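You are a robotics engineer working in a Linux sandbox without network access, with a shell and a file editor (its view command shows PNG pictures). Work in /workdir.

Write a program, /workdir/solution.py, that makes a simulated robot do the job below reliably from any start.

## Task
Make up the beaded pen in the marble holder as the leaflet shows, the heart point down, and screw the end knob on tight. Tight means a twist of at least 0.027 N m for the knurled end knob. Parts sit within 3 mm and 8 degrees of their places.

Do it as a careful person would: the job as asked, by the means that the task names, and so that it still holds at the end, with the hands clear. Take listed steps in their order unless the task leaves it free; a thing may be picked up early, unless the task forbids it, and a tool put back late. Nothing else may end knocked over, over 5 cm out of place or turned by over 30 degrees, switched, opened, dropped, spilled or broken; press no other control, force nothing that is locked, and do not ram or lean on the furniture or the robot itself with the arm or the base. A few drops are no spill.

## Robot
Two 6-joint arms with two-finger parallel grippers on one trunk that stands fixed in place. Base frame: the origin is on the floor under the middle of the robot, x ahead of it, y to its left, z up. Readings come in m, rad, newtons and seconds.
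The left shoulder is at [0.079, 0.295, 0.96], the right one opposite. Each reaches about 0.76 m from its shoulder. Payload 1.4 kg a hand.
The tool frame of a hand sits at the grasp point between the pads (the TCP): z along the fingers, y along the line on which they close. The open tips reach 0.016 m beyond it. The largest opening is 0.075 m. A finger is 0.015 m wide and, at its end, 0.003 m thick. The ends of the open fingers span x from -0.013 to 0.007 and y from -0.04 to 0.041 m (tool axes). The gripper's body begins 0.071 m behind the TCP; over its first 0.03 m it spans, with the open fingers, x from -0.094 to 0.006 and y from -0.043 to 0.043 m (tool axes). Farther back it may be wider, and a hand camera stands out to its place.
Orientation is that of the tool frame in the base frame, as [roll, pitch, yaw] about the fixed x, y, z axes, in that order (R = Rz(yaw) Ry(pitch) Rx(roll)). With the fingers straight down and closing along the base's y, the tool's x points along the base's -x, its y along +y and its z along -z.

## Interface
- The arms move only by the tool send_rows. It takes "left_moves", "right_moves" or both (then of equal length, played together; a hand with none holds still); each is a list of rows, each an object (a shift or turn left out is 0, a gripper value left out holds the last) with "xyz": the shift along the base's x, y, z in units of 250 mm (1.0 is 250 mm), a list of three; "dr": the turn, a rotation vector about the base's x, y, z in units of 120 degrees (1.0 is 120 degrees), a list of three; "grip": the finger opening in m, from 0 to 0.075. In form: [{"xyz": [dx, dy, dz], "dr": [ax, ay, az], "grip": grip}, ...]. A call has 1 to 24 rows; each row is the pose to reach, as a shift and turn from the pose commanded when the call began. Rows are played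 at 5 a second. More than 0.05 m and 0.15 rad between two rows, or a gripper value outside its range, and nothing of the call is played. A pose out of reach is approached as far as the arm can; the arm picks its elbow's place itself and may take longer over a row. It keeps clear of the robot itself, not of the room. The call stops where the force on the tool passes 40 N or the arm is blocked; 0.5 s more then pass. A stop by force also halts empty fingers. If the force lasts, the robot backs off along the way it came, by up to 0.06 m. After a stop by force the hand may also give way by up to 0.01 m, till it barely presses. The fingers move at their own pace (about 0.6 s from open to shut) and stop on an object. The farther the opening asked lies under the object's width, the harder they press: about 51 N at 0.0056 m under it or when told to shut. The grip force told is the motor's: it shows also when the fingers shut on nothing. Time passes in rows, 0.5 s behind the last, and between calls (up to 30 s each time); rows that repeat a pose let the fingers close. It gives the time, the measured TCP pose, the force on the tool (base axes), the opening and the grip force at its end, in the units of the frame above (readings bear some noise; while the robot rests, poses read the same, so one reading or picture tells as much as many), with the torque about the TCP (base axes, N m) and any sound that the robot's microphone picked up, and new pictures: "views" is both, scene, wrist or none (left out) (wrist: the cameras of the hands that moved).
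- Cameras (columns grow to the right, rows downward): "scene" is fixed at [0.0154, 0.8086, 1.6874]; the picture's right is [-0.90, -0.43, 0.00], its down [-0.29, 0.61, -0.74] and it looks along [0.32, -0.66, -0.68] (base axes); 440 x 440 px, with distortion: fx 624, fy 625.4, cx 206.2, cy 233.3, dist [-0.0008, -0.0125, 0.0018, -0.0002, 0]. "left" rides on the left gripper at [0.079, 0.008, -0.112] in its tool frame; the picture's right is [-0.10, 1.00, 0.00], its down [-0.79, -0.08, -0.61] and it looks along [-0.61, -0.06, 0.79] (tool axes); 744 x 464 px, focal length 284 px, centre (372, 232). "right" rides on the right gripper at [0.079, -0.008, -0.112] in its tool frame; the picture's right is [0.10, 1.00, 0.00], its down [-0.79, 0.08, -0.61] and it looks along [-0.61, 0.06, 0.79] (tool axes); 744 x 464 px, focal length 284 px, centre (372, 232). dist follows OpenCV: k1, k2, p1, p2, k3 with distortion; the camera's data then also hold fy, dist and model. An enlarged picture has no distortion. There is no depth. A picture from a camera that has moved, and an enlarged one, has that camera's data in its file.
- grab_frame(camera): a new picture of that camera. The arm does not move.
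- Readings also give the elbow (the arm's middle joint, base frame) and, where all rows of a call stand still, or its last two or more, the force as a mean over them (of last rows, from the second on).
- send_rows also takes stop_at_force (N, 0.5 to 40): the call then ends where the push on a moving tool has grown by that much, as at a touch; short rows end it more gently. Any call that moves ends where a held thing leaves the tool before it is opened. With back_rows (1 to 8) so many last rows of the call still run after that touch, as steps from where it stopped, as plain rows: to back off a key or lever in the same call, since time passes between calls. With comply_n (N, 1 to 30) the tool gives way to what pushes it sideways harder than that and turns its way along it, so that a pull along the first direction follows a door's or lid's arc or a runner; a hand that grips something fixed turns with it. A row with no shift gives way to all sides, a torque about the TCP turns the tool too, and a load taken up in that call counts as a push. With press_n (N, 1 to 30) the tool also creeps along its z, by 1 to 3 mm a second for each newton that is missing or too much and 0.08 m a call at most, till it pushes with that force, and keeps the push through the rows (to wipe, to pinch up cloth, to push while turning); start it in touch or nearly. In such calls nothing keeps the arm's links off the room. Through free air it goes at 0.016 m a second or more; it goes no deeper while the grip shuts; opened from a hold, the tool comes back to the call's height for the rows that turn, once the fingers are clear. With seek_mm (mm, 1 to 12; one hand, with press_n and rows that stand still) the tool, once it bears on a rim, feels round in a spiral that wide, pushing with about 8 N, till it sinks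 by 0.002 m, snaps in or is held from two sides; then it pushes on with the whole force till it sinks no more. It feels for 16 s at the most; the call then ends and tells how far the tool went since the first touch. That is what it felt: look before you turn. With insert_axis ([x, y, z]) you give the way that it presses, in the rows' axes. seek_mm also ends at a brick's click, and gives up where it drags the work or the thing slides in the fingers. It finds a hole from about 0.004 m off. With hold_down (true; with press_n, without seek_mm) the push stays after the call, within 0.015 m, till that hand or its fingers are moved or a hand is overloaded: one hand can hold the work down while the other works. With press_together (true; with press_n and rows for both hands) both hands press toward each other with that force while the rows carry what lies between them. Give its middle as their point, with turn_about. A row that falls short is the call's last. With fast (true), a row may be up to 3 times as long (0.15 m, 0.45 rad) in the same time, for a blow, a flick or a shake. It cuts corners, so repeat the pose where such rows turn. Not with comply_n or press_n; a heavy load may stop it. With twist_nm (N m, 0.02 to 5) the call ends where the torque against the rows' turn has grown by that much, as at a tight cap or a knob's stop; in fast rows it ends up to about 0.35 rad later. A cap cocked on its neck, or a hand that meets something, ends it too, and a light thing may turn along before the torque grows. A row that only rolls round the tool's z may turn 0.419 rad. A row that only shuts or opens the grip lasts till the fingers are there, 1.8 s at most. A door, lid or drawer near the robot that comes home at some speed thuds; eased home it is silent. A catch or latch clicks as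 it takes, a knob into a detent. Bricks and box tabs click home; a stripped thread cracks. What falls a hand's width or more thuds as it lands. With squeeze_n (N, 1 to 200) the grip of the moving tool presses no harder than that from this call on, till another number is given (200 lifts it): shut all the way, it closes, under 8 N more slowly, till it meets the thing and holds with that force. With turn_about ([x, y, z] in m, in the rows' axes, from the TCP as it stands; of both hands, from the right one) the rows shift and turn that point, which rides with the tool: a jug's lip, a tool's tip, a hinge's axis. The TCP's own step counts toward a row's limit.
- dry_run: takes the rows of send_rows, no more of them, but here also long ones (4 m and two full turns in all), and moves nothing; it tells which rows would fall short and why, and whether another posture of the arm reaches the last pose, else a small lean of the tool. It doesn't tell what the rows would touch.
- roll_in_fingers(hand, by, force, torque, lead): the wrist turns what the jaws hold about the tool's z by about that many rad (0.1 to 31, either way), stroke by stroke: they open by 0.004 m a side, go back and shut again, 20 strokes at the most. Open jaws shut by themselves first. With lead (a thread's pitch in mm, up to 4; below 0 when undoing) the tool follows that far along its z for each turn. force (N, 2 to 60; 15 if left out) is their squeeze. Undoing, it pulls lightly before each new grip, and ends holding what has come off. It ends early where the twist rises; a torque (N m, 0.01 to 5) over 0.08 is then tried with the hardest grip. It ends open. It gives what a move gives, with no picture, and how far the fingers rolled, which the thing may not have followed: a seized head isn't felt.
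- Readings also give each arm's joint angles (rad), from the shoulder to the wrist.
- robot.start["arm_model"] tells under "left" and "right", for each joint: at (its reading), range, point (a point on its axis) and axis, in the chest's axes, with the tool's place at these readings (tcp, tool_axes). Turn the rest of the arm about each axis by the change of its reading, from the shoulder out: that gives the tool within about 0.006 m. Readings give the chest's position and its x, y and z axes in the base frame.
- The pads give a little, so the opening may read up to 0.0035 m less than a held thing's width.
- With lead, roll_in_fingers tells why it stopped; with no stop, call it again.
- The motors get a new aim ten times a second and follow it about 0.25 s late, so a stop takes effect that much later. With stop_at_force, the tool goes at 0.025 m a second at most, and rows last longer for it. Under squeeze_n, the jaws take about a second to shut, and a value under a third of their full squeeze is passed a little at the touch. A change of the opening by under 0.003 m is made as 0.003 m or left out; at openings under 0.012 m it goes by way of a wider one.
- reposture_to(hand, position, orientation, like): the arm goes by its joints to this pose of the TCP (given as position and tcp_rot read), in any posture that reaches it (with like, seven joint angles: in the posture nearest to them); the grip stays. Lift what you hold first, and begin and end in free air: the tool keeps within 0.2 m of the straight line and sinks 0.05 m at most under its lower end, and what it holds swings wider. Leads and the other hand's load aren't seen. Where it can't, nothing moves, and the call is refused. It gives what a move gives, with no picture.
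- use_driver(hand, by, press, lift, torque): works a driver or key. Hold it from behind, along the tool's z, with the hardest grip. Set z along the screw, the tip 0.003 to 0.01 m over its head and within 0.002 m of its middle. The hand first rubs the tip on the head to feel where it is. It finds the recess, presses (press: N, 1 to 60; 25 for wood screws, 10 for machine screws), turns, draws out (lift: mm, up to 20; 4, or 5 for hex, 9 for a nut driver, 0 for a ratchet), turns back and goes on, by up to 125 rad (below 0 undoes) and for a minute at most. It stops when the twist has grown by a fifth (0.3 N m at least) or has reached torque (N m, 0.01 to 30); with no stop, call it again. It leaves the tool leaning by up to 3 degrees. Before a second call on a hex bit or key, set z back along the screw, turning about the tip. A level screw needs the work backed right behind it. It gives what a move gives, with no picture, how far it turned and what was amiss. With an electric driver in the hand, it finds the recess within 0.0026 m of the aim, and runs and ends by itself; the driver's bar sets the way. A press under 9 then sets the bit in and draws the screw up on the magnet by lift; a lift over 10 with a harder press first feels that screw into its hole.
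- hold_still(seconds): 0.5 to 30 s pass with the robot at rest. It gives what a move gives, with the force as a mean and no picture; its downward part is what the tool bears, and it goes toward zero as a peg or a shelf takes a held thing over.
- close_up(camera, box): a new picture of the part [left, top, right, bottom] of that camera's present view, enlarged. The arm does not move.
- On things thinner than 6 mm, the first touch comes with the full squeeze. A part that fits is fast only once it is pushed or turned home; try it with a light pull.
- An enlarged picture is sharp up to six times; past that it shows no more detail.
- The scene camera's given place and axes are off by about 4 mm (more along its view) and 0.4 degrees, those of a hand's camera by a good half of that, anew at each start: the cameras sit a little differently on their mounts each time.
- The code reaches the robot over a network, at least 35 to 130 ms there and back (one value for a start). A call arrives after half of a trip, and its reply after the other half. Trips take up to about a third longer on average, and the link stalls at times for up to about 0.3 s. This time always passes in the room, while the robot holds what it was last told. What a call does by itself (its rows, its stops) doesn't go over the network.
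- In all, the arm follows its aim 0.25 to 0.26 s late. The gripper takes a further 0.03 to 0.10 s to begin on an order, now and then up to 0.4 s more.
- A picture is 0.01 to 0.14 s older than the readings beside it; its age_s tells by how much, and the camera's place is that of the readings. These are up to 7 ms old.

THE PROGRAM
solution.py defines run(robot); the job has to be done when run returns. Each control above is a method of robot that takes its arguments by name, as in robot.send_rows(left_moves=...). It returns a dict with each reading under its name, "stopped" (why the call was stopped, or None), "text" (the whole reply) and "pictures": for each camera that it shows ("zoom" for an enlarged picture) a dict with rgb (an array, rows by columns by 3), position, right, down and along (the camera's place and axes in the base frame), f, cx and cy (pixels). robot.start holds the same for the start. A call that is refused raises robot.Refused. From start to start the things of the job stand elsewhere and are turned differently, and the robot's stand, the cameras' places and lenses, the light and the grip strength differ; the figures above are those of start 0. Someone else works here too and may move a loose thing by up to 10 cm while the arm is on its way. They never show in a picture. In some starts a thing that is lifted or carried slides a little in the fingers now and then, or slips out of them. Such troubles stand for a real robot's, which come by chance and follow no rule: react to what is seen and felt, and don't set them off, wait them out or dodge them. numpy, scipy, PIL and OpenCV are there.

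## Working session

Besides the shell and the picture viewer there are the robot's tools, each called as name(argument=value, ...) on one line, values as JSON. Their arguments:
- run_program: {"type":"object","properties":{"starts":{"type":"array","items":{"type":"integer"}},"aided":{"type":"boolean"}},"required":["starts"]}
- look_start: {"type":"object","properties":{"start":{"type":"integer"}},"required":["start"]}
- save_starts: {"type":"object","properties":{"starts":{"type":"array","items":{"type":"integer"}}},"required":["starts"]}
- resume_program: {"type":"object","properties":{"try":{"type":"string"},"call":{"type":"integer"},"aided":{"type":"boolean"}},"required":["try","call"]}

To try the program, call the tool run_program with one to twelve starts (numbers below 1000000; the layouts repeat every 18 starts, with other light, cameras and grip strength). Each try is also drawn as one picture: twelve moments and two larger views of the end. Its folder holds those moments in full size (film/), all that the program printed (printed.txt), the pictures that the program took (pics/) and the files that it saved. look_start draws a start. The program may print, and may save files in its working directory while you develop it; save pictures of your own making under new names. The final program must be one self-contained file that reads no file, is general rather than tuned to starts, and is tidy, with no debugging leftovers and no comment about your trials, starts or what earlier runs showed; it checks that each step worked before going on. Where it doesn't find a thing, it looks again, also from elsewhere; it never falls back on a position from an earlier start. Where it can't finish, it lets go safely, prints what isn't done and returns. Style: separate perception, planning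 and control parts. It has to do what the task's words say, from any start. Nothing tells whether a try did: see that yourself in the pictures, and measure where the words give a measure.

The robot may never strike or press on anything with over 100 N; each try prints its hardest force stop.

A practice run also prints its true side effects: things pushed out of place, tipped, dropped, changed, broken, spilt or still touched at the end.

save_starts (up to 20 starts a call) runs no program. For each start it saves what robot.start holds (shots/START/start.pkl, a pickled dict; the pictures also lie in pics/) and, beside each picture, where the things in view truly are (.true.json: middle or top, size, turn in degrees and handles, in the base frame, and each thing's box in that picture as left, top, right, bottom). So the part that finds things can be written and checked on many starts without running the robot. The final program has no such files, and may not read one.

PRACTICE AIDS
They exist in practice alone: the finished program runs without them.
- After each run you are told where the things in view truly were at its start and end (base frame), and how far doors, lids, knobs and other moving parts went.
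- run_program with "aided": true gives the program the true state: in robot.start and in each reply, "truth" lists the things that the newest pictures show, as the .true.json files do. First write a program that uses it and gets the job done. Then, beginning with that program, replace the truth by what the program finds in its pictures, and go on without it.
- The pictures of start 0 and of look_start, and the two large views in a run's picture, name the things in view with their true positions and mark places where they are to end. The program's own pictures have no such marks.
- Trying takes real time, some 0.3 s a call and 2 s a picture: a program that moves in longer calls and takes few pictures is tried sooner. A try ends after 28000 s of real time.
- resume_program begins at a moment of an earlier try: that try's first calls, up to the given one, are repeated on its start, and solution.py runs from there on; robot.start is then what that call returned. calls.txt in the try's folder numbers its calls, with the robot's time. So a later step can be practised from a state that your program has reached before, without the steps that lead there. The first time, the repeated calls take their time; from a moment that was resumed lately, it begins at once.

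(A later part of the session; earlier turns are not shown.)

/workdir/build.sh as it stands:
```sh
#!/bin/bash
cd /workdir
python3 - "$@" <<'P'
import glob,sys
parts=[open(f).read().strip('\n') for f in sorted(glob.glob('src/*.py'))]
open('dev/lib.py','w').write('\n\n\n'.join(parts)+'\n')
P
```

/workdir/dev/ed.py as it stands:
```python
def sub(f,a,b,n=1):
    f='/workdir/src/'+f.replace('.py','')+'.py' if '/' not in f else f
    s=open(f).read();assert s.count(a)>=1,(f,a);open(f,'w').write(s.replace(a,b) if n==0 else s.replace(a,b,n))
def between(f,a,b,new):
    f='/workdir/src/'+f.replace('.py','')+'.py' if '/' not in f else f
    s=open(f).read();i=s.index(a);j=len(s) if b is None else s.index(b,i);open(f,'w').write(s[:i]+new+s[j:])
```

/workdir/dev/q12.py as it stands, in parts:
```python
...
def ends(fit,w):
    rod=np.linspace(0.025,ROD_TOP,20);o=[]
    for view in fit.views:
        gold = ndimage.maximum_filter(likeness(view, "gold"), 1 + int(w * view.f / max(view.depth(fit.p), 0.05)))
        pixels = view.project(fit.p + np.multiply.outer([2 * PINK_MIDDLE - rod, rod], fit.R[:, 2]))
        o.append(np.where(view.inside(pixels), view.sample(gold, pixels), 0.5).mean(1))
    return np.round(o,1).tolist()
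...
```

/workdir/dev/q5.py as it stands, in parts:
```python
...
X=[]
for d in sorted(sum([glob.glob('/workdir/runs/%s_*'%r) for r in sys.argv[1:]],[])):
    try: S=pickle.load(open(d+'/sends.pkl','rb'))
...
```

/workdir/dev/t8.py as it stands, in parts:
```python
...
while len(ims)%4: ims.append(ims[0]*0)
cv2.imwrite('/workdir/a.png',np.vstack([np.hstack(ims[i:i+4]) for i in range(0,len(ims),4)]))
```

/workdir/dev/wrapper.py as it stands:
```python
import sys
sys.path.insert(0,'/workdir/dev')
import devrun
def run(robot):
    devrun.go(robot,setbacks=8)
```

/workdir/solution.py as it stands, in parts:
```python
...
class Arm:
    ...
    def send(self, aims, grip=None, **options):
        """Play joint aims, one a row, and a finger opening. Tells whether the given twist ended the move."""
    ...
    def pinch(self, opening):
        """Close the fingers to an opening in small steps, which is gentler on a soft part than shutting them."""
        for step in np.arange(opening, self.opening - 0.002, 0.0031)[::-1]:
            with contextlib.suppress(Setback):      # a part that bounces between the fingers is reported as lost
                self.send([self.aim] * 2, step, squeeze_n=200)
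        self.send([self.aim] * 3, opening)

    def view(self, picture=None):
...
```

run_program(starts=[200,201,202,203,204,205,206,207,208,209,210,211])

```text
start 200: the program ran to its end; ended at 1423 s after 665 calls; force stops 0; side effects: none; picture: runs/049_start200/film.png
truly, at the start (base frame, m): marble pen holder middle [0.602, 0.073, 0.762], turned 9.0 degrees; pen barrel middle [0.571, 0.233, 0.761], turned 120.0 degrees; purple bead middle [0.443, -0.11, 0.747], turned -104.0 degrees; gold spacer middle [0.65, 0.193, 0.744], turned -88.0 degrees; heart bead middle [0.437, 0.06, 0.75], turned 12.0 degrees; gold spacer middle [0.529, -0.005, 0.744], turned 156.0 degrees; green bead middle [0.521, 0.045, 0.747], turned -62.0 degrees; knurled end knob middle [0.488, 0.111, 0.748], turned 98.0 degrees; bead board middle [0.535, -0.11, 0.748], turned -90.0 degrees; pen rest middle [0.556, 0.258, 0.75], turned -60.0 degrees; washi dispenser middle [0.537, -0.27, 0.78], turned -90.0 degrees
truly, at the end (base frame, m): marble pen holder middle [0.602, 0.073, 0.762], turned 8.0 degrees; pen barrel middle [0.602, 0.073, 0.827], turned -58.0 degrees; purple bead middle [0.602, 0.073, 0.843], turned -107.0 degrees; gold spacer middle [0.602, 0.072, 0.882], turned -104.0 degrees; heart bead middle [0.602, 0.072, 0.868], turned -36.0 degrees; gold spacer middle [0.602, 0.072, 0.854], turned 152.0 degrees; green bead middle [0.602, 0.072, 0.893], turned -59.0 degrees; knurled end knob middle [0.602, 0.073, 0.91], turned 111.0 degrees; purple washi roll middle [0.504, -0.573, 0.767], turned 0.0 degrees; washi dispenser middle [0.537, -0.27, 0.78], turned -90.0 degrees; roll rest middle [0.505, -0.6, 0.745], turned -90.0 degrees;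 green washi roll middle [0.504, -0.628, 0.767], turned 0.0 degrees; pen rest middle [0.556, 0.258, 0.75], turned -60.0 degrees
The pen is made up and its knob is tight.

start 201: the program ran to its end; ended at 1383 s after 635 calls; force stops 0; side effects: none; picture: runs/049_start201/film.png
truly, at the start (base frame, m): marble pen holder middle [0.486, 0.095, 0.762], turned 9.0 degrees; pen barrel middle [0.421, 0.284, 0.761], turned 95.0 degrees; purple bead middle [0.57, -0.102, 0.747], turned 118.0 degrees; gold spacer middle [0.469, 0.174, 0.744], turned -113.0 degrees; heart bead middle [0.574, 0.023, 0.75], turned 65.0 degrees; gold spacer middle [0.398, 0.009, 0.744], turned 2.0 degrees; green bead middle [0.365, 0.039, 0.747], turned -165.0 degrees; knurled end knob middle [0.497, 0.216, 0.748], turned 128.0 degrees; bead board middle [0.485, -0.06, 0.748], turned -90.0 degrees; washi dispenser middle [0.487, -0.22, 0.78], turned -90.0 degrees; pen rest middle [0.419, 0.313, 0.75], turned -85.0 degrees
truly, at the end (base frame, m): marble pen holder middle [0.486, 0.095, 0.762], turned 9.0 degrees; pen barrel middle [0.486, 0.095, 0.827], turned -57.0 degrees; purple bead middle [0.486, 0.095, 0.843], turned 165.0 degrees; gold spacer middle [0.486, 0.095, 0.854], turned -151.0 degrees; heart bead middle [0.486, 0.095, 0.868], turned 32.0 degrees; gold spacer middle [0.486, 0.095, 0.882], turned 10.0 degrees; green bead middle [0.486, 0.095, 0.893], turned -147.0 degrees; knurled end knob middle [0.486, 0.095, 0.91], turned 121.0 degrees; pen rest middle [0.419, 0.313, 0.75], turned -85.0 degrees; purple washi roll middle [0.454, -0.523, 0.767], turned 0.0 degrees; green washi roll middle [0.454, -0.578, 0.767], turned 0.0 degrees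; roll rest middle [0.455, -0.55, 0.745], turned -90.0 degrees; washi dispenser middle [0.487, -0.22, 0.78], turned -90.0 degrees; pink washi roll middle [0.544, -0.523, 0.767], turned 0.0 degrees; roll rest middle [0.545, -0.55, 0.745], turned -90.0 degrees; wooden spindle middle [0.499, -0.669, 0.76], turned 0.0 degrees
The pen is made up and its knob is tight.

start 202: the program ran to its end; ended at 1544 s after 704 calls; force stops 0; side effects: none; picture: runs/049_start202/film.png
truly, at the start (base frame, m): marble pen holder middle [0.41, 0.158, 0.762], turned -180.0 degrees; pen barrel middle [0.56, 0.12, 0.761], turned 82.0 degrees; purple bead middle [0.461, -0.018, 0.747], turned -145.0 degrees; gold spacer middle [0.457, -0.122, 0.754], turned 150.0 degrees; heart bead middle [0.386, -0.187, 0.75], turned 38.0 degrees; gold spacer middle [0.566, -0.204, 0.744], turned 33.0 degrees; green bead middle [0.504, 0.004, 0.747], turned -23.0 degrees; knurled end knob middle [0.551, 0.003, 0.748], turned -42.0 degrees; bead board middle [0.483, -0.137, 0.748], turned -90.0 degrees; washi dispenser middle [0.487, -0.32, 0.78], turned -90.0 degrees; pen rest middle [0.564, 0.149, 0.75], turned -98.0 degrees; leaflet middle [0.685, 0.027, 0.883], turned -91.0 degrees
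truly, at the end (base frame, m): marble pen holder middle [0.474, 0.207, 0.762], turned 178.0 degrees; pen barrel middle [0.474, 0.207, 0.827], turned -9.0 degrees; purple bead middle [0.474, 0.207, 0.843], turned -138.0 degrees; gold spacer middle [0.474, 0.207, 0.854], turned -160.0 degrees; heart bead middle [0.474, 0.207, 0.868], turned 71.0 degrees; gold spacer middle [0.474, 0.207, 0.882], turned 49.0 degrees; green bead middle [0.474, 0.207, 0.893], turned 5.0 degrees; knurled end knob middle [0.474, 0.207, 0.91], turned -21.0 degrees; washi dispenser middle [0.487, -0.32, 0.78], turned -90.0 degrees; purple washi roll middle [0.454, -0.623, 0.767], turned 0.0 degrees; roll rest middle [0.455, -0.65, 0.745], turned -90.0 degrees; green washi roll middle [0.454, -0.678, 0.767], turned 0.0 degrees; bead board middle [0.483, -0.137, 0.748], turned -90.0 degrees
Setback: the holder's socket does not show
The pen is made up and its knob is tight.

start 203: the program ran to its end; ended at 1505 s after 724 calls; force stops 0; side effects: none; picture: runs/049_start203/film.png
truly, at the start (base frame, m): marble pen holder middle [0.56, 0.133, 0.762], turned -148.0 degrees; pen barrel middle [0.542, 0.291, 0.761], turned 109.0 degrees; purple bead middle [0.454, 0.002, 0.747], turned -22.0 degrees; gold spacer middle [0.438, 0.06, 0.744], turned 157.0 degrees; heart bead middle [0.61, 0.271, 0.75], turned 80.0 degrees; gold spacer middle [0.458, 0.245, 0.744], turned 17.0 degrees; green bead middle [0.636, 0.032, 0.747], turned -23.0 degrees; knurled end knob middle [0.459, 0.135, 0.748], turned 33.0 degrees; pen rest middle [0.532, 0.319, 0.75], turned -71.0 degrees; washi dispenser middle [0.538, -0.17, 0.78], turned -90.0 degrees; bead board middle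 [0.535, -0.01, 0.748], turned -90.0 degrees; leaflet middle [0.754, 0.14, 0.883], turned -90.0 degrees
truly, at the end (base frame, m): marble pen holder middle [0.56, 0.133, 0.762], turned -148.0 degrees; pen barrel middle [0.56, 0.133, 0.827], turned -34.0 degrees; purple bead middle [0.559, 0.133, 0.843], turned -23.0 degrees; gold spacer middle [0.559, 0.133, 0.854], turned 156.0 degrees; heart bead middle [0.559, 0.133, 0.868], turned 57.0 degrees; gold spacer middle [0.559, 0.133, 0.882], turned -97.0 degrees; green bead middle [0.559, 0.133, 0.893], turned -65.0 degrees; knurled end knob middle [0.56, 0.133, 0.91], turned 37.0 degrees; purple washi roll middle [0.504, -0.472, 0.767], turned 0.0 degrees; green washi roll middle [0.504, -0.527, 0.767], turned 0.0 degrees; roll rest middle [0.505, -0.5, 0.745], turned -90.0 degrees; pen rest middle [0.532, 0.319, 0.75], turned -71.0 degrees; pink washi roll middle [0.594, -0.473, 0.767], turned 0.0 degrees
Setback: the gold spacer has slipped out of the fingers
The pen is made up and its knob is tight.

start 204: the program ran to its end; ended at 1366 s after 654 calls; force stops 0; side effects: none; picture: runs/049_start204/film.png
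truly, at the start (base frame, m): marble pen holder middle [0.503, 0.097, 0.762], turned 177.0 degrees; pen barrel middle [0.503, 0.236, 0.761], turned 70.0 degrees; purple bead middle [0.439, -0.073, 0.757], turned 126.0 degrees; gold spacer middle [0.453, -0.016, 0.754], turned -155.0 degrees; heart bead middle [0.419, 0.327, 0.75], turned -40.0 degrees; gold spacer middle [0.544, -0.021, 0.744], turned 28.0 degrees; green bead middle [0.386, 0.084, 0.747], turned 104.0 degrees; knurled end knob middle [0.414, 0.037, 0.748], turned -47.0 degrees; purple washi roll middle [0.454, -0.523, 0.767], turned 0.0 degrees; pen rest middle [0.513, 0.264, 0.75], turned -110.0 degrees; green washi roll middle [0.454, -0.578, 0.767], turned 0.0 degrees; roll rest middle [0.455, -0.55, 0.745], turned -90.0 degrees; washi dispenser middle [0.487, -0.22, 0.78], turned -90.0 degrees; roll rest middle [0.545, -0.55, 0.745], turned -90.0 degrees; wooden spindle middle [0.499, -0.669, 0.76], turned 0.0 degrees; leaflet middle [0.674, 0.141, 0.883], turned -82.0 degrees
truly, at the end (base frame, m): marble pen holder middle [0.502, 0.097, 0.762], turned 174.0 degrees; pen barrel middle [0.502, 0.096, 0.827], turned -70.0 degrees; purple bead middle [0.501, 0.097, 0.843], turned 109.0 degrees; gold spacer middle [0.502, 0.096, 0.854], turned -157.0 degrees; heart bead middle [0.502, 0.096, 0.868], turned -29.0 degrees; gold spacer middle [0.502, 0.096, 0.882], turned 38.0 degrees; green bead middle [0.502, 0.096, 0.893], turned 105.0 degrees; knurled end knob middle [0.502, 0.095, 0.91], turned -34.0 degrees; purple washi roll middle [0.454, -0.523, 0.767], turned 0.0 degrees; green washi roll middle [0.454, -0.578, 0.767], turned 0.0 degrees; roll rest middle [0.455, -0.55, 0.745],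 turned -90.0 degrees; pen rest middle [0.513, 0.264, 0.75], turned -110.0 degrees; washi dispenser middle [0.487, -0.22, 0.78], turned -90.0 degrees; pink washi roll middle [0.544, -0.523, 0.767], turned 0.0 degrees; roll rest middle [0.545, -0.55, 0.745], turned -90.0 degrees; wooden spindle middle [0.499, -0.669, 0.76], turned 0.0 degrees
The pen is made up and its knob is tight.

start 205: the program ran to its end; ended at 1429 s after 673 calls; force stops 0; side effects: none; picture: runs/049_start205/film.png
truly, at the start (base frame, m): marble pen holder middle [0.546, -0.025, 0.762], turned -69.0 degrees; pen barrel middle [0.537, 0.163, 0.761], turned 125.0 degrees; purple bead middle [0.425, -0.029, 0.747], turned 131.0 degrees; gold spacer middle [0.424, 0.044, 0.744], turned 38.0 degrees; heart bead middle [0.366, -0.129, 0.75], turned 56.0 degrees; gold spacer middle [0.48, 0.062, 0.744], turned 120.0 degrees; green bead middle [0.568, -0.18, 0.747], turned 85.0 degrees; knurled end knob middle [0.515, -0.156, 0.747], turned -78.0 degrees; bead board middle [0.457, -0.169, 0.748], turned -80.0 degrees; washi dispenser middle [0.487, -0.32, 0.78], turned -90.0 degrees; pen rest middle [0.521, 0.187, 0.75], turned -55.0 degrees; leaflet middle [0.694, -0.002, 0.883], turned -89.0 degrees
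truly, at the end (base frame, m): marble pen holder middle [0.547, -0.025, 0.762], turned -70.0 degrees; pen barrel middle [0.547, -0.025, 0.827], turned -77.0 degrees; purple bead middle [0.547, -0.025, 0.843], turned 132.0 degrees; gold spacer middle [0.547, -0.025, 0.882], turned 4.0 degrees; heart bead middle [0.546, -0.025, 0.868], turned 19.0 degrees; gold spacer middle [0.547, -0.025, 0.854], turned 119.0 degrees; green bead middle [0.547, -0.025, 0.893], turned 88.0 degrees; knurled end knob middle [0.547, -0.025, 0.91], turned -81.0 degrees; washi dispenser middle [0.487, -0.32, 0.78], turned -90.0 degrees; purple washi roll middle [0.454, -0.623, 0.767], turned 0.0 degrees; bead board middle [0.455, -0.17, 0.748], turned -80.0 degrees; roll rest middle [0.455, -0.65, 0.745], turned -90.0 degrees; green washi roll middle [0.454, -0.678, 0.767], turned 0.0 degrees; pen rest middle [0.521, 0.187, 0.75], turned -55.0 degrees
The pen is made up and its knob is tight.

start 206: the program ran to its end; ended at 1407 s after 663 calls; force stops 0; side effects: none; picture: runs/049_start206/film.png
truly, at the start (base frame, m): marble pen holder middle [0.521, 0.175, 0.762], turned 93.0 degrees; pen barrel middle [0.519, 0.352, 0.761], turned 94.0 degrees; purple bead middle [0.397, -0.06, 0.747], turned 52.0 degrees; gold spacer middle [0.405, -0.01, 0.744], turned 88.0 degrees; heart bead middle [0.398, 0.244, 0.75], turned -94.0 degrees; gold spacer middle [0.507, 0.082, 0.754], turned -28.0 degrees; green bead middle [0.407, 0.065, 0.747], turned 42.0 degrees; knurled end knob middle [0.402, 0.137, 0.748], turned -38.0 degrees; purple washi roll middle [0.454, -0.423, 0.767], turned 0.0 degrees; green washi roll middle [0.454, -0.478, 0.767], turned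 0.0 degrees; roll rest middle [0.455, -0.45, 0.745], turned -90.0 degrees; pink washi roll middle [0.544, -0.423, 0.767], turned 0.0 degrees; pen rest middle [0.517, 0.381, 0.75], turned -86.0 degrees; wooden spindle middle [0.499, -0.569, 0.76], turned 0.0 degrees; roll rest middle [0.545, -0.45, 0.745], turned -90.0 degrees; spindle rest middle [0.5, -0.575, 0.745], turned -90.0 degrees
truly, at the end (base frame, m): marble pen holder middle [0.521, 0.175, 0.762], turned 93.0 degrees; pen barrel middle [0.521, 0.175, 0.827], turned -34.0 degrees; purple bead middle [0.521, 0.174, 0.843], turned 80.0 degrees; gold spacer middle [0.521, 0.174, 0.882], turned 70.0 degrees; heart bead middle [0.521, 0.174, 0.868], turned -27.0 degrees; gold spacer middle [0.521, 0.175, 0.854], turned -22.0 degrees; green bead middle [0.522, 0.175, 0.893], turned 46.0 degrees; knurled end knob middle [0.521, 0.174, 0.91], turned -14.0 degrees; purple washi roll middle [0.454, -0.423, 0.767], turned 0.0 degrees; green washi roll middle [0.454, -0.478, 0.767], turned 0.0 degrees; roll rest middle [0.455, -0.45, 0.745], turned -90.0 degrees; pen rest middle [0.517, 0.381, 0.75], turned -86.0 degrees; pink washi roll middle [0.544, -0.423, 0.767], turned 0.0 degrees; wooden spindle middle [0.499, -0.569, 0.76], turned 0.0 degrees; roll rest middle [0.545, -0.45, 0.745], turned -90.0 degrees; spindle rest middle [0.5, -0.575, 0.745], turned -90.0 degrees
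The pen is made up and its knob is tight.

start 207: the program ran to its end; ended at 1469 s after 676 calls; force stops 0; side effects: none; picture: runs/049_start207/film.png
truly, at the start (base frame, m): marble pen holder middle [0.509, 0.066, 0.762], turned 141.0 degrees; pen barrel middle [0.339, 0.14, 0.761], turned 133.0 degrees; purple bead middle [0.573, 0.068, 0.747], turned -142.0 degrees; gold spacer middle [0.378, 0.031, 0.744], turned -130.0 degrees; heart bead middle [0.492, -0.085, 0.75], turned 64.0 degrees; gold spacer middle [0.389, 0.19, 0.744], turned -96.0 degrees; green bead middle [0.446, -0.004, 0.747], turned 1.0 degrees; knurled end knob middle [0.657, -0.009, 0.748], turned 171.0 degrees; pen rest middle [0.32, 0.161, 0.75], turned -47.0 degrees; leaflet middle [0.625, 0.23, 0.883], turned -45.0 degrees; bead board middle [0.598, -0.053, 0.748], turned -45.0 degrees
truly, at the end (base frame, m): marble pen holder middle [0.508, 0.066, 0.762], turned 141.0 degrees; pen barrel middle [0.509, 0.066, 0.827], turned 14.0 degrees; purple bead middle [0.509, 0.066, 0.843], turned -125.0 degrees; gold spacer middle [0.508, 0.067, 0.882], turned -137.0 degrees; heart bead middle [0.508, 0.067, 0.868], turned 20.0 degrees; gold spacer middle [0.508, 0.067, 0.854], turned -125.0 degrees; green bead middle [0.508, 0.067, 0.893], turned 0.0 degrees; knurled end knob middle [0.509, 0.066, 0.91], turned 172.0 degrees; pen rest middle [0.319, 0.16, 0.75], turned -48.0 degrees; leaflet middle [0.625, 0.23, 0.883], turned -45.0 degrees
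The pen is made up and its knob is tight.

start 208: the program ran to its end; ended at 1678 s after 777 calls; force stops 0; side effects: none; picture: runs/049_start208/film.png
truly, at the start (base frame, m): marble pen holder middle [0.32, 0.159, 0.762], turned -162.0 degrees; pen barrel middle [0.43, 0.23, 0.761], turned 113.0 degrees; purple bead middle [0.551, -0.088, 0.747], turned -9.0 degrees; gold spacer middle [0.338, -0.189, 0.744], turned 173.0 degrees; heart bead middle [0.529, -0.02, 0.75], turned -63.0 degrees; gold spacer middle [0.518, 0.125, 0.744], turned 61.0 degrees; green bead middle [0.429, 0.098, 0.747], turned 115.0 degrees; knurled end knob middle [0.517, -0.214, 0.748], turned 79.0 degrees; purple washi roll middle [0.404, -0.572, 0.767], turned 0.0 degrees; pen rest middle [0.419, 0.257, 0.75], turned -67.0 degrees; green washi roll middle [0.404, -0.627, 0.767], turned 0.0 degrees; roll rest middle [0.405, -0.6, 0.745], turned -90.0 degrees; washi dispenser middle [0.438, -0.27, 0.78], turned -90.0 degrees; roll rest middle [0.495, -0.6, 0.745], turned -90.0 degrees; bead board middle [0.435, -0.11, 0.748], turned -90.0 degrees; leaflet middle [0.654, -0.4, 0.883], turned -90.0 degrees
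truly, at the end (base frame, m): marble pen holder middle [0.32, 0.159, 0.762], turned -162.0 degrees; pen barrel middle [0.32, 0.159, 0.827], turned -106.0 degrees; purple bead middle [0.32, 0.159, 0.843], turned 42.0 degrees; gold spacer middle [0.32, 0.16, 0.854], turned -163.0 degrees; heart bead middle [0.32, 0.159, 0.868], turned -34.0 degrees; gold spacer middle [0.32, 0.159, 0.882], turned 5.0 degrees; green bead middle [0.32, 0.159, 0.893], turned 130.0 degrees; knurled end knob middle [0.32, 0.159, 0.91], turned -135.0 degrees; purple washi roll middle [0.404, -0.572, 0.767], turned 0.0 degrees; washi dispenser middle [0.438, -0.27, 0.78], turned -90.0 degrees; pen rest middle [0.419, 0.257, 0.75], turned -67.0 degrees; roll rest middle [0.405, -0.6, 0.745], turned -90.0 degrees; green washi roll middle [0.404, -0.627, 0.767], turned 0.0 degrees; pink washi roll middle [0.494, -0.573, 0.767], turned 0.0 degrees; roll rest middle [0.495, -0.6, 0.745], turned -90.0 degrees; bead board middle [0.435, -0.11, 0.748], turned -90.0 degrees
Setback: the right arm did not get through: stopped in row 2 (right hand): the held thing left the tool; the commanded pose is now the measured one
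Setback: the gold spacer does not show between the fingers
The pen is made up and its knob is tight.

start 209: the program ran to its end; ended at 1483 s after 701 calls; force stops 0; side effects: none; picture: runs/049_start209/film.png
truly, at the start (base frame, m): marble pen holder middle [0.543, -0.018, 0.762], turned 121.0 degrees; pen barrel middle [0.509, 0.14, 0.761], turned 61.0 degrees; purple bead middle [0.46, -0.103, 0.757], turned -21.0 degrees; gold spacer middle [0.439, 0.144, 0.744], turned 14.0 degrees; heart bead middle [0.413, 0.035, 0.75], turned -108.0 degrees; gold spacer middle [0.51, -0.185, 0.754], turned -74.0 degrees; green bead middle [0.402, 0.122, 0.747], turned -85.0 degrees; knurled end knob middle [0.401, -0.142, 0.748], turned -70.0 degrees; bead board middle [0.485, -0.16, 0.748], turned -90.0 degrees; pen rest middle [0.523, 0.166, 0.75], turned -119.0 degrees; washi dispenser middle [0.487, -0.32, 0.78], turned -90.0 degrees; leaflet middle [0.702, 0.001, 0.883], turned -91.0 degrees
truly, at the end (base frame, m): marble pen holder middle [0.543, -0.02, 0.762], turned 117.0 degrees; pen barrel middle [0.543, -0.02, 0.827], turned 172.0 degrees; purple bead middle [0.543, -0.02, 0.843], turned -148.0 degrees; gold spacer middle [0.543, -0.02, 0.882], turned -67.0 degrees; heart bead middle [0.543, -0.02, 0.868], turned 136.0 degrees; gold spacer middle [0.543, -0.019, 0.854], turned -25.0 degrees; green bead middle [0.543, -0.02, 0.893], turned -163.0 degrees; knurled end knob middle [0.543, -0.02, 0.91], turned -135.0 degrees; washi dispenser middle [0.487, -0.32, 0.78], turned -90.0 degrees; purple washi roll middle [0.454, -0.623, 0.767], turned 0.0 degrees; roll rest middle [0.455, -0.65, 0.745], turned -90.0 degrees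; bead board middle [0.485, -0.16, 0.748], turned -90.0 degrees; green washi roll middle [0.454, -0.678, 0.767], turned 0.0 degrees; pink washi roll middle [0.544, -0.623, 0.767], turned 0.0 degrees
The pen is made up and its knob is tight.

start 210: the program ran to its end; ended at 1418 s after 657 calls; force stops 0; side effects: none; picture: runs/049_start210/film.png
truly, at the start (base frame, m): marble pen holder middle [0.448, 0.194, 0.762], turned 103.0 degrees; pen barrel middle [0.565, 0.227, 0.761], turned 118.0 degrees; purple bead middle [0.631, 0.074, 0.747], turned 87.0 degrees; gold spacer middle [0.58, 0.054, 0.744], turned -99.0 degrees; heart bead middle [0.541, 0.029, 0.75], turned 155.0 degrees; gold spacer middle [0.452, -0.057, 0.744], turned -113.0 degrees; green bead middle [0.494, 0.037, 0.747], turned 72.0 degrees; knurled end knob middle [0.535, 0.103, 0.748], turned 32.0 degrees; pen rest middle [0.552, 0.252, 0.75], turned -62.0 degrees; purple washi roll middle [0.504, -0.573, 0.767], turned 0.0 degrees; roll rest middle [0.505, -0.6, 0.745], turned -90.0 degrees; green washi roll middle [0.504, -0.628, 0.767], turned 0.0 degrees; washi dispenser middle [0.537, -0.27, 0.78], turned -90.0 degrees; pink washi roll middle [0.594, -0.573, 0.767], turned 0.0 degrees; roll rest middle [0.595, -0.6, 0.745], turned -90.0 degrees
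truly, at the end (base frame, m): marble pen holder middle [0.448, 0.194, 0.762], turned 103.0 degrees; pen barrel middle [0.448, 0.194, 0.827], turned -84.0 degrees; purple bead middle [0.448, 0.194, 0.843], turned 77.0 degrees; gold spacer middle [0.448, 0.194, 0.854], turned -148.0 degrees; heart bead middle [0.447, 0.193, 0.868], turned 144.0 degrees; gold spacer middle [0.447, 0.193, 0.882], turned -104.0 degrees; green bead middle [0.447, 0.193, 0.893], turned 71.0 degrees; knurled end knob middle [0.448, 0.194, 0.91], turned 35.0 degrees; purple washi roll middle [0.504, -0.573, 0.767], turned 0.0 degrees; washi dispenser middle [0.537, -0.27, 0.78], turned -90.0 degrees; green washi roll middle [0.504, -0.628, 0.767], turned 0.0 degrees; roll rest middle [0.505, -0.6, 0.745], turned -90.0 degrees; pen rest middle [0.552, 0.252, 0.75], turned -62.0 degrees
The pen is made up and its knob is tight.

start 211: the program ran to its end; ended at 1552 s after 697 calls; force stops 0; side effects: none; picture: runs/049_start211/film.png
truly, at the start (base frame, m): marble pen holder middle [0.512, 0.149, 0.762], turned -93.0 degrees; pen barrel middle [0.374, 0.141, 0.761], turned 89.0 degrees; purple bead middle [0.483, 0.047, 0.747], turned -9.0 degrees; gold spacer middle [0.421, 0.18, 0.744], turned 112.0 degrees; heart bead middle [0.467, -0.049, 0.75], turned -77.0 degrees; gold spacer middle [0.478, 0.001, 0.744], turned 142.0 degrees; green bead middle [0.37, -0.064, 0.747], turned 51.0 degrees; knurled end knob middle [0.35, 0.031, 0.748], turned -6.0 degrees; pen rest middle [0.375, 0.17, 0.75], turned -91.0 degrees; bead board middle [0.435, -0.16, 0.748], turned -90.0 degrees; leaflet middle [0.654, -0.01, 0.883], turned -90.0 degrees; washi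 dispenser middle [0.437, -0.32, 0.78], turned -90.0 degrees
truly, at the end (base frame, m): marble pen holder middle [0.502, 0.21, 0.762], turned -92.0 degrees; pen barrel middle [0.502, 0.21, 0.827], turned -38.0 degrees; purple bead middle [0.502, 0.21, 0.843], turned 0.0 degrees; gold spacer middle [0.502, 0.21, 0.854], turned 90.0 degrees; heart bead middle [0.502, 0.21, 0.868], turned -22.0 degrees; gold spacer middle [0.502, 0.21, 0.882], turned 141.0 degrees; green bead middle [0.502, 0.21, 0.893], turned 71.0 degrees; knurled end knob middle [0.503, 0.21, 0.91], turned 36.0 degrees; washi dispenser middle [0.437, -0.32, 0.78], turned -90.0 degrees; purple washi roll middle [0.404, -0.623, 0.767], turned 0.0 degrees; pen rest middle [0.375, 0.17, 0.75], turned -91.0 degrees; roll rest middle [0.405, -0.65, 0.745], turned -90.0 degrees; green washi roll middle [0.404, -0.678, 0.767], turned 0.0 degrees; bead board middle [0.435, -0.16, 0.748], turned -90.0 degrees; pink washi roll middle [0.494, -0.623, 0.767], turned 0.0 degrees; leaflet middle [0.653, -0.45, 0.883], turned -90.0 degrees
Setback: the holder's socket does not show
The pen is made up and its knob is tight.
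```

```bash
cd /workdir; ls runs/049_start200 runs/049_start200/film; ls runs/049_start200/pics | tail -8; cat runs/049_start200/printed.txt
```

```text
runs/049_start200:
calls.txt
film
film.png
pics
printed.txt
solution.py

runs/049_start200/film:
00_0s.png
01_47s.png
02_92s.png
03_168s.png
04_248s.png
05_351s.png
06_488s.png
07_669s.png
08_919s.png
09_1077s.png
10_1260s.png
11_1423s.png
701_zoom.json
701_zoom.png
704_zoom.json
704_zoom.png
715_zoom.json
715_zoom.png
718_zoom.json
718_zoom.png
The pen is made up and its knob is tight.
```

View /workdir/runs/049_start203/film.png

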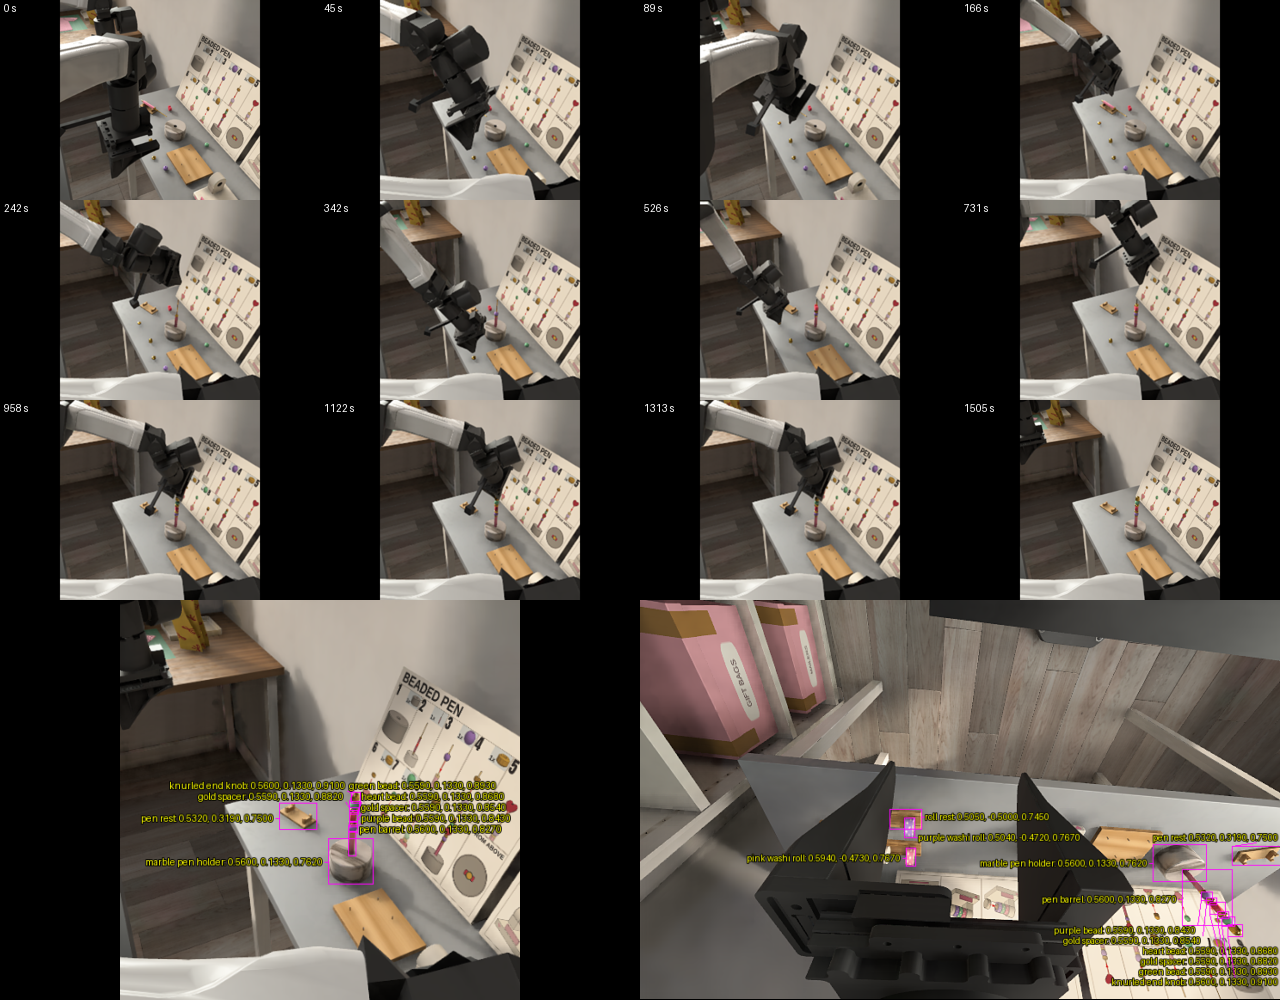

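```bash
cd /workdir; cat > dev/ends.py <<'E'
import cv2,glob,sys,os,numpy as np
ims=[]
for d in sorted(glob.glob('/workdir/runs/%s_*'%sys.argv[1])):
    fs=sorted(glob.glob(d+'/pics/*_zoom.png'),key=lambda f:int(os.path.basename(f).split('_')[0]))[-2:]
    for f in fs:
        im=cv2.imread(f)[::-1,::-1];h,w=im.shape[:2]
        im=cv2.resize(im[:,w//2-h//4:w//2+h//4],(190,380)).copy();cv2.putText(im,d.split('start')[1],(4,16),0,0.6,(0,255,255),2);ims.append(im)
while len(ims)%8: ims.append(ims[0]*0)
cv2.imwrite('/workdir/a.png',np.vstack([np.hstack(ims[i:i+8]) for i in range(0,len(ims),8)]))
E
python3 dev/ends.py 049
```

```text
(no output)
```

View /workdir/a.png

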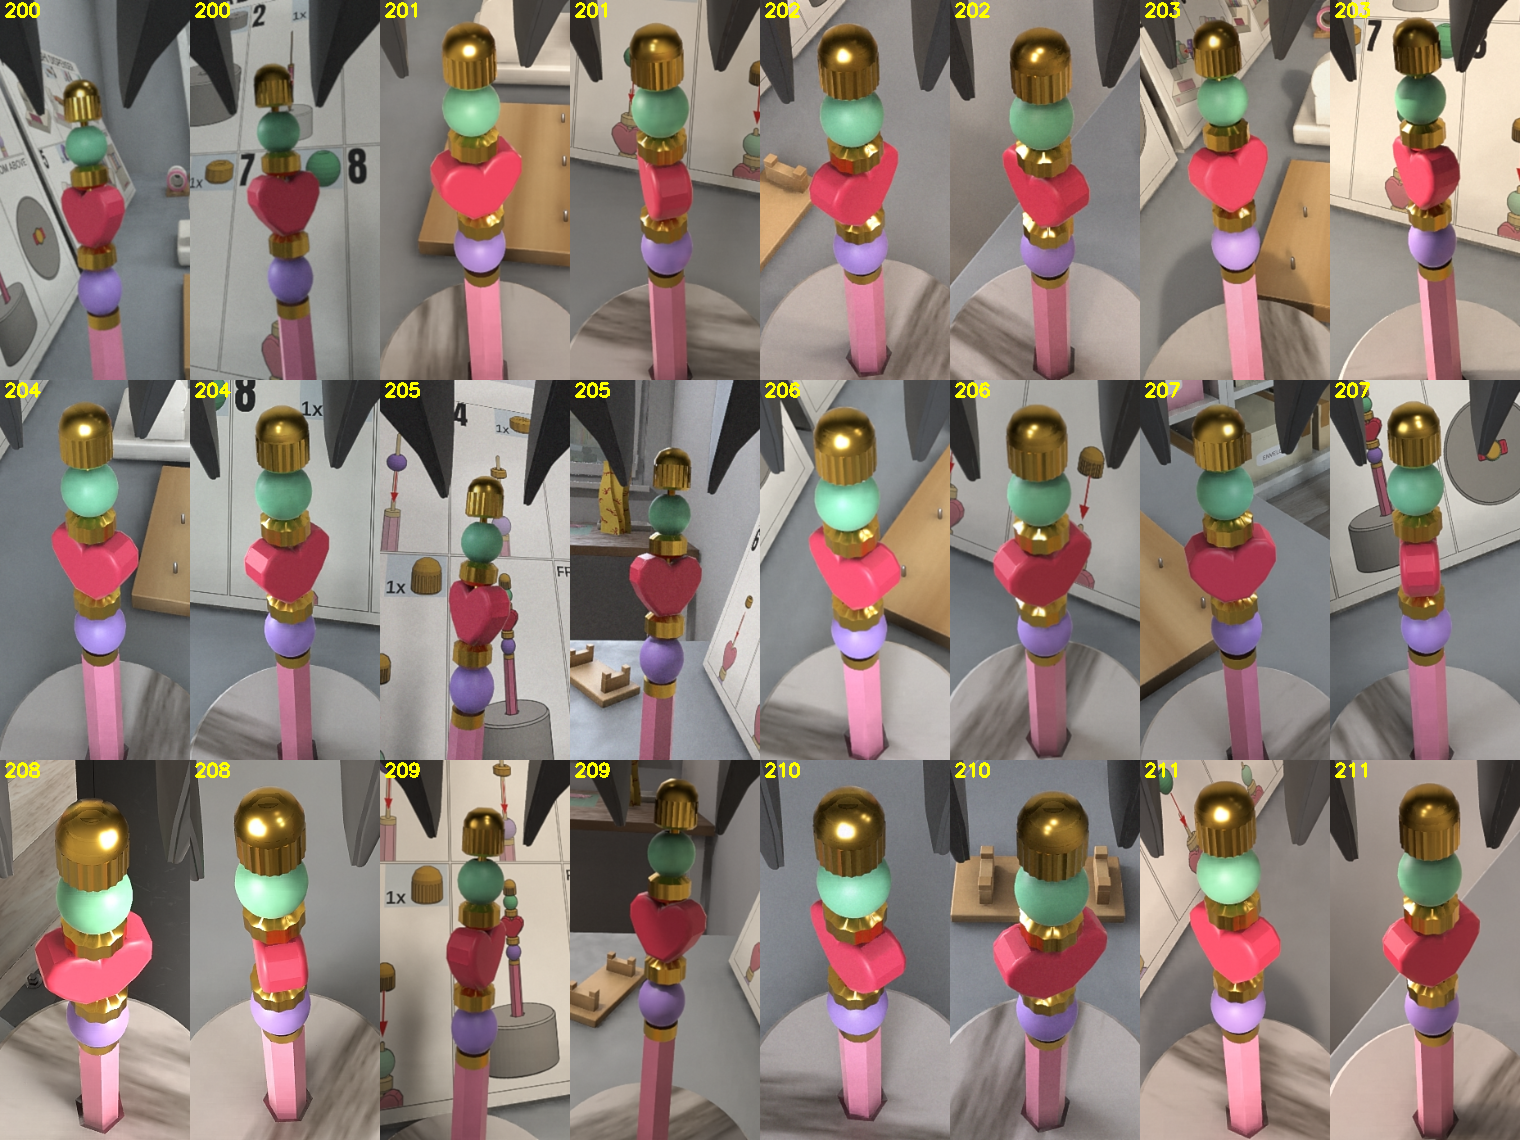

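```bash
cd /workdir; grep -n "left the tool" runs/049_*/calls.txt | cut -c1-260; head -3 runs/049_start208/calls.txt | cut -c1-250; grep -n "left the tool" runs/046_start112/calls.txt | cut -c1-250
```

```text
1 2.4 s send_rows
2 6.6 s send_rows
3 9.0 s send_rows
```

```bash
cd /workdir; grep -v "s send_rows$\|s close_up$\|s grab_frame$" runs/049_start208/calls.txt | head; awk '{print $4}' runs/049_start208/calls.txt | uniq -c | awk '{printf "%s%s ", $1, substr($2,1,1)}'; echo; grep -h -B3 -A2 "left the tool" runs/04[2-8]*/log.txt | grep -v "^--" | awk '/left the tool/{getline n; print substr(n,1,60)}' | sed 's/\[[0-9]*\]//' | awk '{print $1,$2}' | sort | uniq -c | sort -rn | head -20
```

```text
3s 1g 1c 1s 1g 1c 2s 1g 1c 1s 1g 1c 1s 1g 1c 1s 1g 1s 1g 1s 1g 3s 1g 1c 1s 1g 1c 2s 1g 1c 1s 1g 1c 1s 1g 1c 1s 1g 1s 1g 1s 1g 4s 1c 1s 1c 1s 1c 1s 1c 4s 1c 10s 2c 1s 2c 1s 2c 2s 2c 4s 1c 2s 1c 3s 1c 14s 1g 1s 1g 2s 1g 1s 1g 1s 1g 1s 1g 1s 1g 1s 1g 4s 1g 1s 1g 1s 1g 1s 1g 1s 1g 3s 1c 1s 1c 3s 1c 1s 1c 3s 1c 12s 4c 2s 4c 1s 4c 1s 4c 1s 4c 3s 2c 4s 1c 1s 1c 8s 1c 9s 4c 2s 4c 1s 4c 3s 2c 3s 1c 1s 1c 7s 1c 8s 4c 2s 4c 1s 4c 1s 4c 3s 2c 4s 1c 3s 1c 4s 1c 9s 4c 2s 4c 1s 4c 1s 4c 5s 1g 1s 1g 2s 1g 1s 1g 1s 1g 1s 1g 1s 1g 1s 1g 4s 1g 1s 1g 2s 1g 1s 1g 1s 1g 1s 1g 1s 1g 3s 1c 2s 1c 4s 4c 2s 4c 1s 4c 3s 2c 4s 1c 2s 1c 6s 1c 15s 4c 2s 4c 1s 4c 1s 4c 3s 2c 4s 1c 2s 1c 5s 1c 19s 1c 2s 1c 5s 1c 9s 4c 2s 4c 2s 4c 2s 4c 2s 4c 3s 2c 7s 1c 2s 1c 43s 1c 2s 1c 45s 1c 2s 1c 45s 1c 2s 1c 43s 1c 2s 1c 12s 1c 2s 1c 8s 1c 2s 1c 2s 
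      4 pinch 12.4
      2 scene table
      2 pinch 12.5
      1 pinch 13.2
      1 pinch 13.1
      1 pinch 12.7
      1 pinch 12.3
      1 pinch 12.2
      1 pinch 11.9
      1 pinch 11.8
      1 pinch 11.5
```

```bash
cd /workdir; for f in runs/04[2-8]*/log.txt; do grep -B3 -A1 "left the tool" $f | grep -B4 "scene table" | grep -v "scene table" | cut -c1-200 | sed "s|^|$(basename $(dirname $f)) |"; done; awk '{print $4}' runs/046_start112/calls.txt | uniq -c | awk '{printf "%s%s ", $1, substr($2,1,1)}' | cut -c1-900; cat runs/046_start112/printed.txt
```

```text
042_start74 [119] identify [116, 119] purple bead [ 434. -112. 738.] -> purple bead [ 432. -112.6 740.9] ax[0. 0.] yaw0 T-off [-11.  -2.6 -6.1] yaw -104 tilt 0 [1, 1]
042_start74 [119] PICK purple bead l yaw -45 tilt 35 lean 0 hold 35 w16 o28 gz12 c0.12
042_start74 [126]  relocate [116, 119, 126] [ 0.4 -0.1 0.7] purple bead [ 432.4 -112.7 741.6] ax[-0. 0.] yaw0 T-off [-10.6 -2.7 -5.4] yaw -104 tilt 0 [1, 1, 1]
042_start74 [136] SETBACK the left arm did not get through: stopped in row 1 (left hand): the held thing left the tool; the commanded pose is now the measured one
042_start77 [392]  pen [389, 390] pen barrel [560.4 130.7 818. ] ax[-0.7 -0.3] yaw0 T-off [ 2.4 -1.3 -9. ] yaw -28 tilt 2 [0.81, 0.8]
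042_start77 [392]  => across, along [0.6 8.2]
042_start77 [392]  landing miss 0.6 wrist [-2.6 -1.5]
042_start77 [393] SETBACK the left arm did not get through: stopped in row 6 (left hand): the held thing left the tool; the commanded pose is now the measured one
3s 1g 1c 1s 1g 1c 2s 1g 1c 1s 1g 1c 1s 1g 1c 1s 1g 1s 1g 1s 1g 3s 1g 1c 1s 1g 1c 2s 1g 1c 1s 1g 1c 1s 1g 1c 1s 1g 1s 1g 1s 1g 3s 1c 1s 1c 1s 1c 2s 1c 5s 1c 13s 2c 2s 2c 1s 2c 2s 2c 5s 1c 1s 1c 5s 1c 17s 1g 1s 1g 2s 1g 1s 1g 1s 1g 1s 1g 3s 1g 1s 1g 1s 1g 1s 1g 1s 1g 1s 1g 3s 1c 2s 1c 4s 1c 1s 1c 7s 1c 15s 4c 2s 4c 1s 4c 1s 4c 3s 2c 5s 1c 1s 1c 4s 1c 2s 1c 7s 1c 10s 4c 2s 4c 1s 4c 3s 2c 5s 1c 1s 1c 3s 1c 11s 4c 2s 4c 1s 4c 1s 4c 3s 2c 5s 1c 1s 1c 3s 1c 4s 1g 1s 1g 1s 1g 1s 1g 1s 1g 1s 1g 4s 1g 1s 1g 2s 1g 1s 1g 1s 1g 1s 1g 1s 1g 1s 1g 3s 1c 2s 1c 2s 1c 1s 1c 4s 1c 2s 1c 3s 1c 17s 1c 1s 1c 3s 1c 10s 4c 2s 4c 1s 4c 3s 2c 5s 1c 2s 1c 4s 1c 12s 4c 2s 4c 1s 4c 1s 4c 3s 2c 7s 1c 10s 4c 2s 4c 1s 4c 2s 4c 3s 2c 6s 1c 2s 1c 48s 1c 2s 1c 46s 1c 2s 1c 49s 1c 2s 1c 49s 1c 2s 1c 16s 1c 2s 1c 6s 1c 2s 1c 2s 
Setback: the left arm did not get through: stopped in row 3 (left hand): the held thing left the tool; the commanded pose is now the measured one
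Setback: the gold spacer is not where it lay
The pen is made up and its knob is tight.
```

```bash
cd /workdir/dev; PYTHONPATH=. python3 - <<'E'
from ed import *
sub('50_control','''        for step in np.arange(opening, self.opening - 0.002, 0.0031)[::-1]:
''','''        for step in [*np.arange(opening, self.opening - 0.002, 0.0031)[::-1], opening, opening]:
''')
sub('50_control','''        self.send([self.aim] * 3, opening)
''','')
E
cd ..; ./build.sh; cp dev/wrapper.py solution.py
```

```text
(no output)
```

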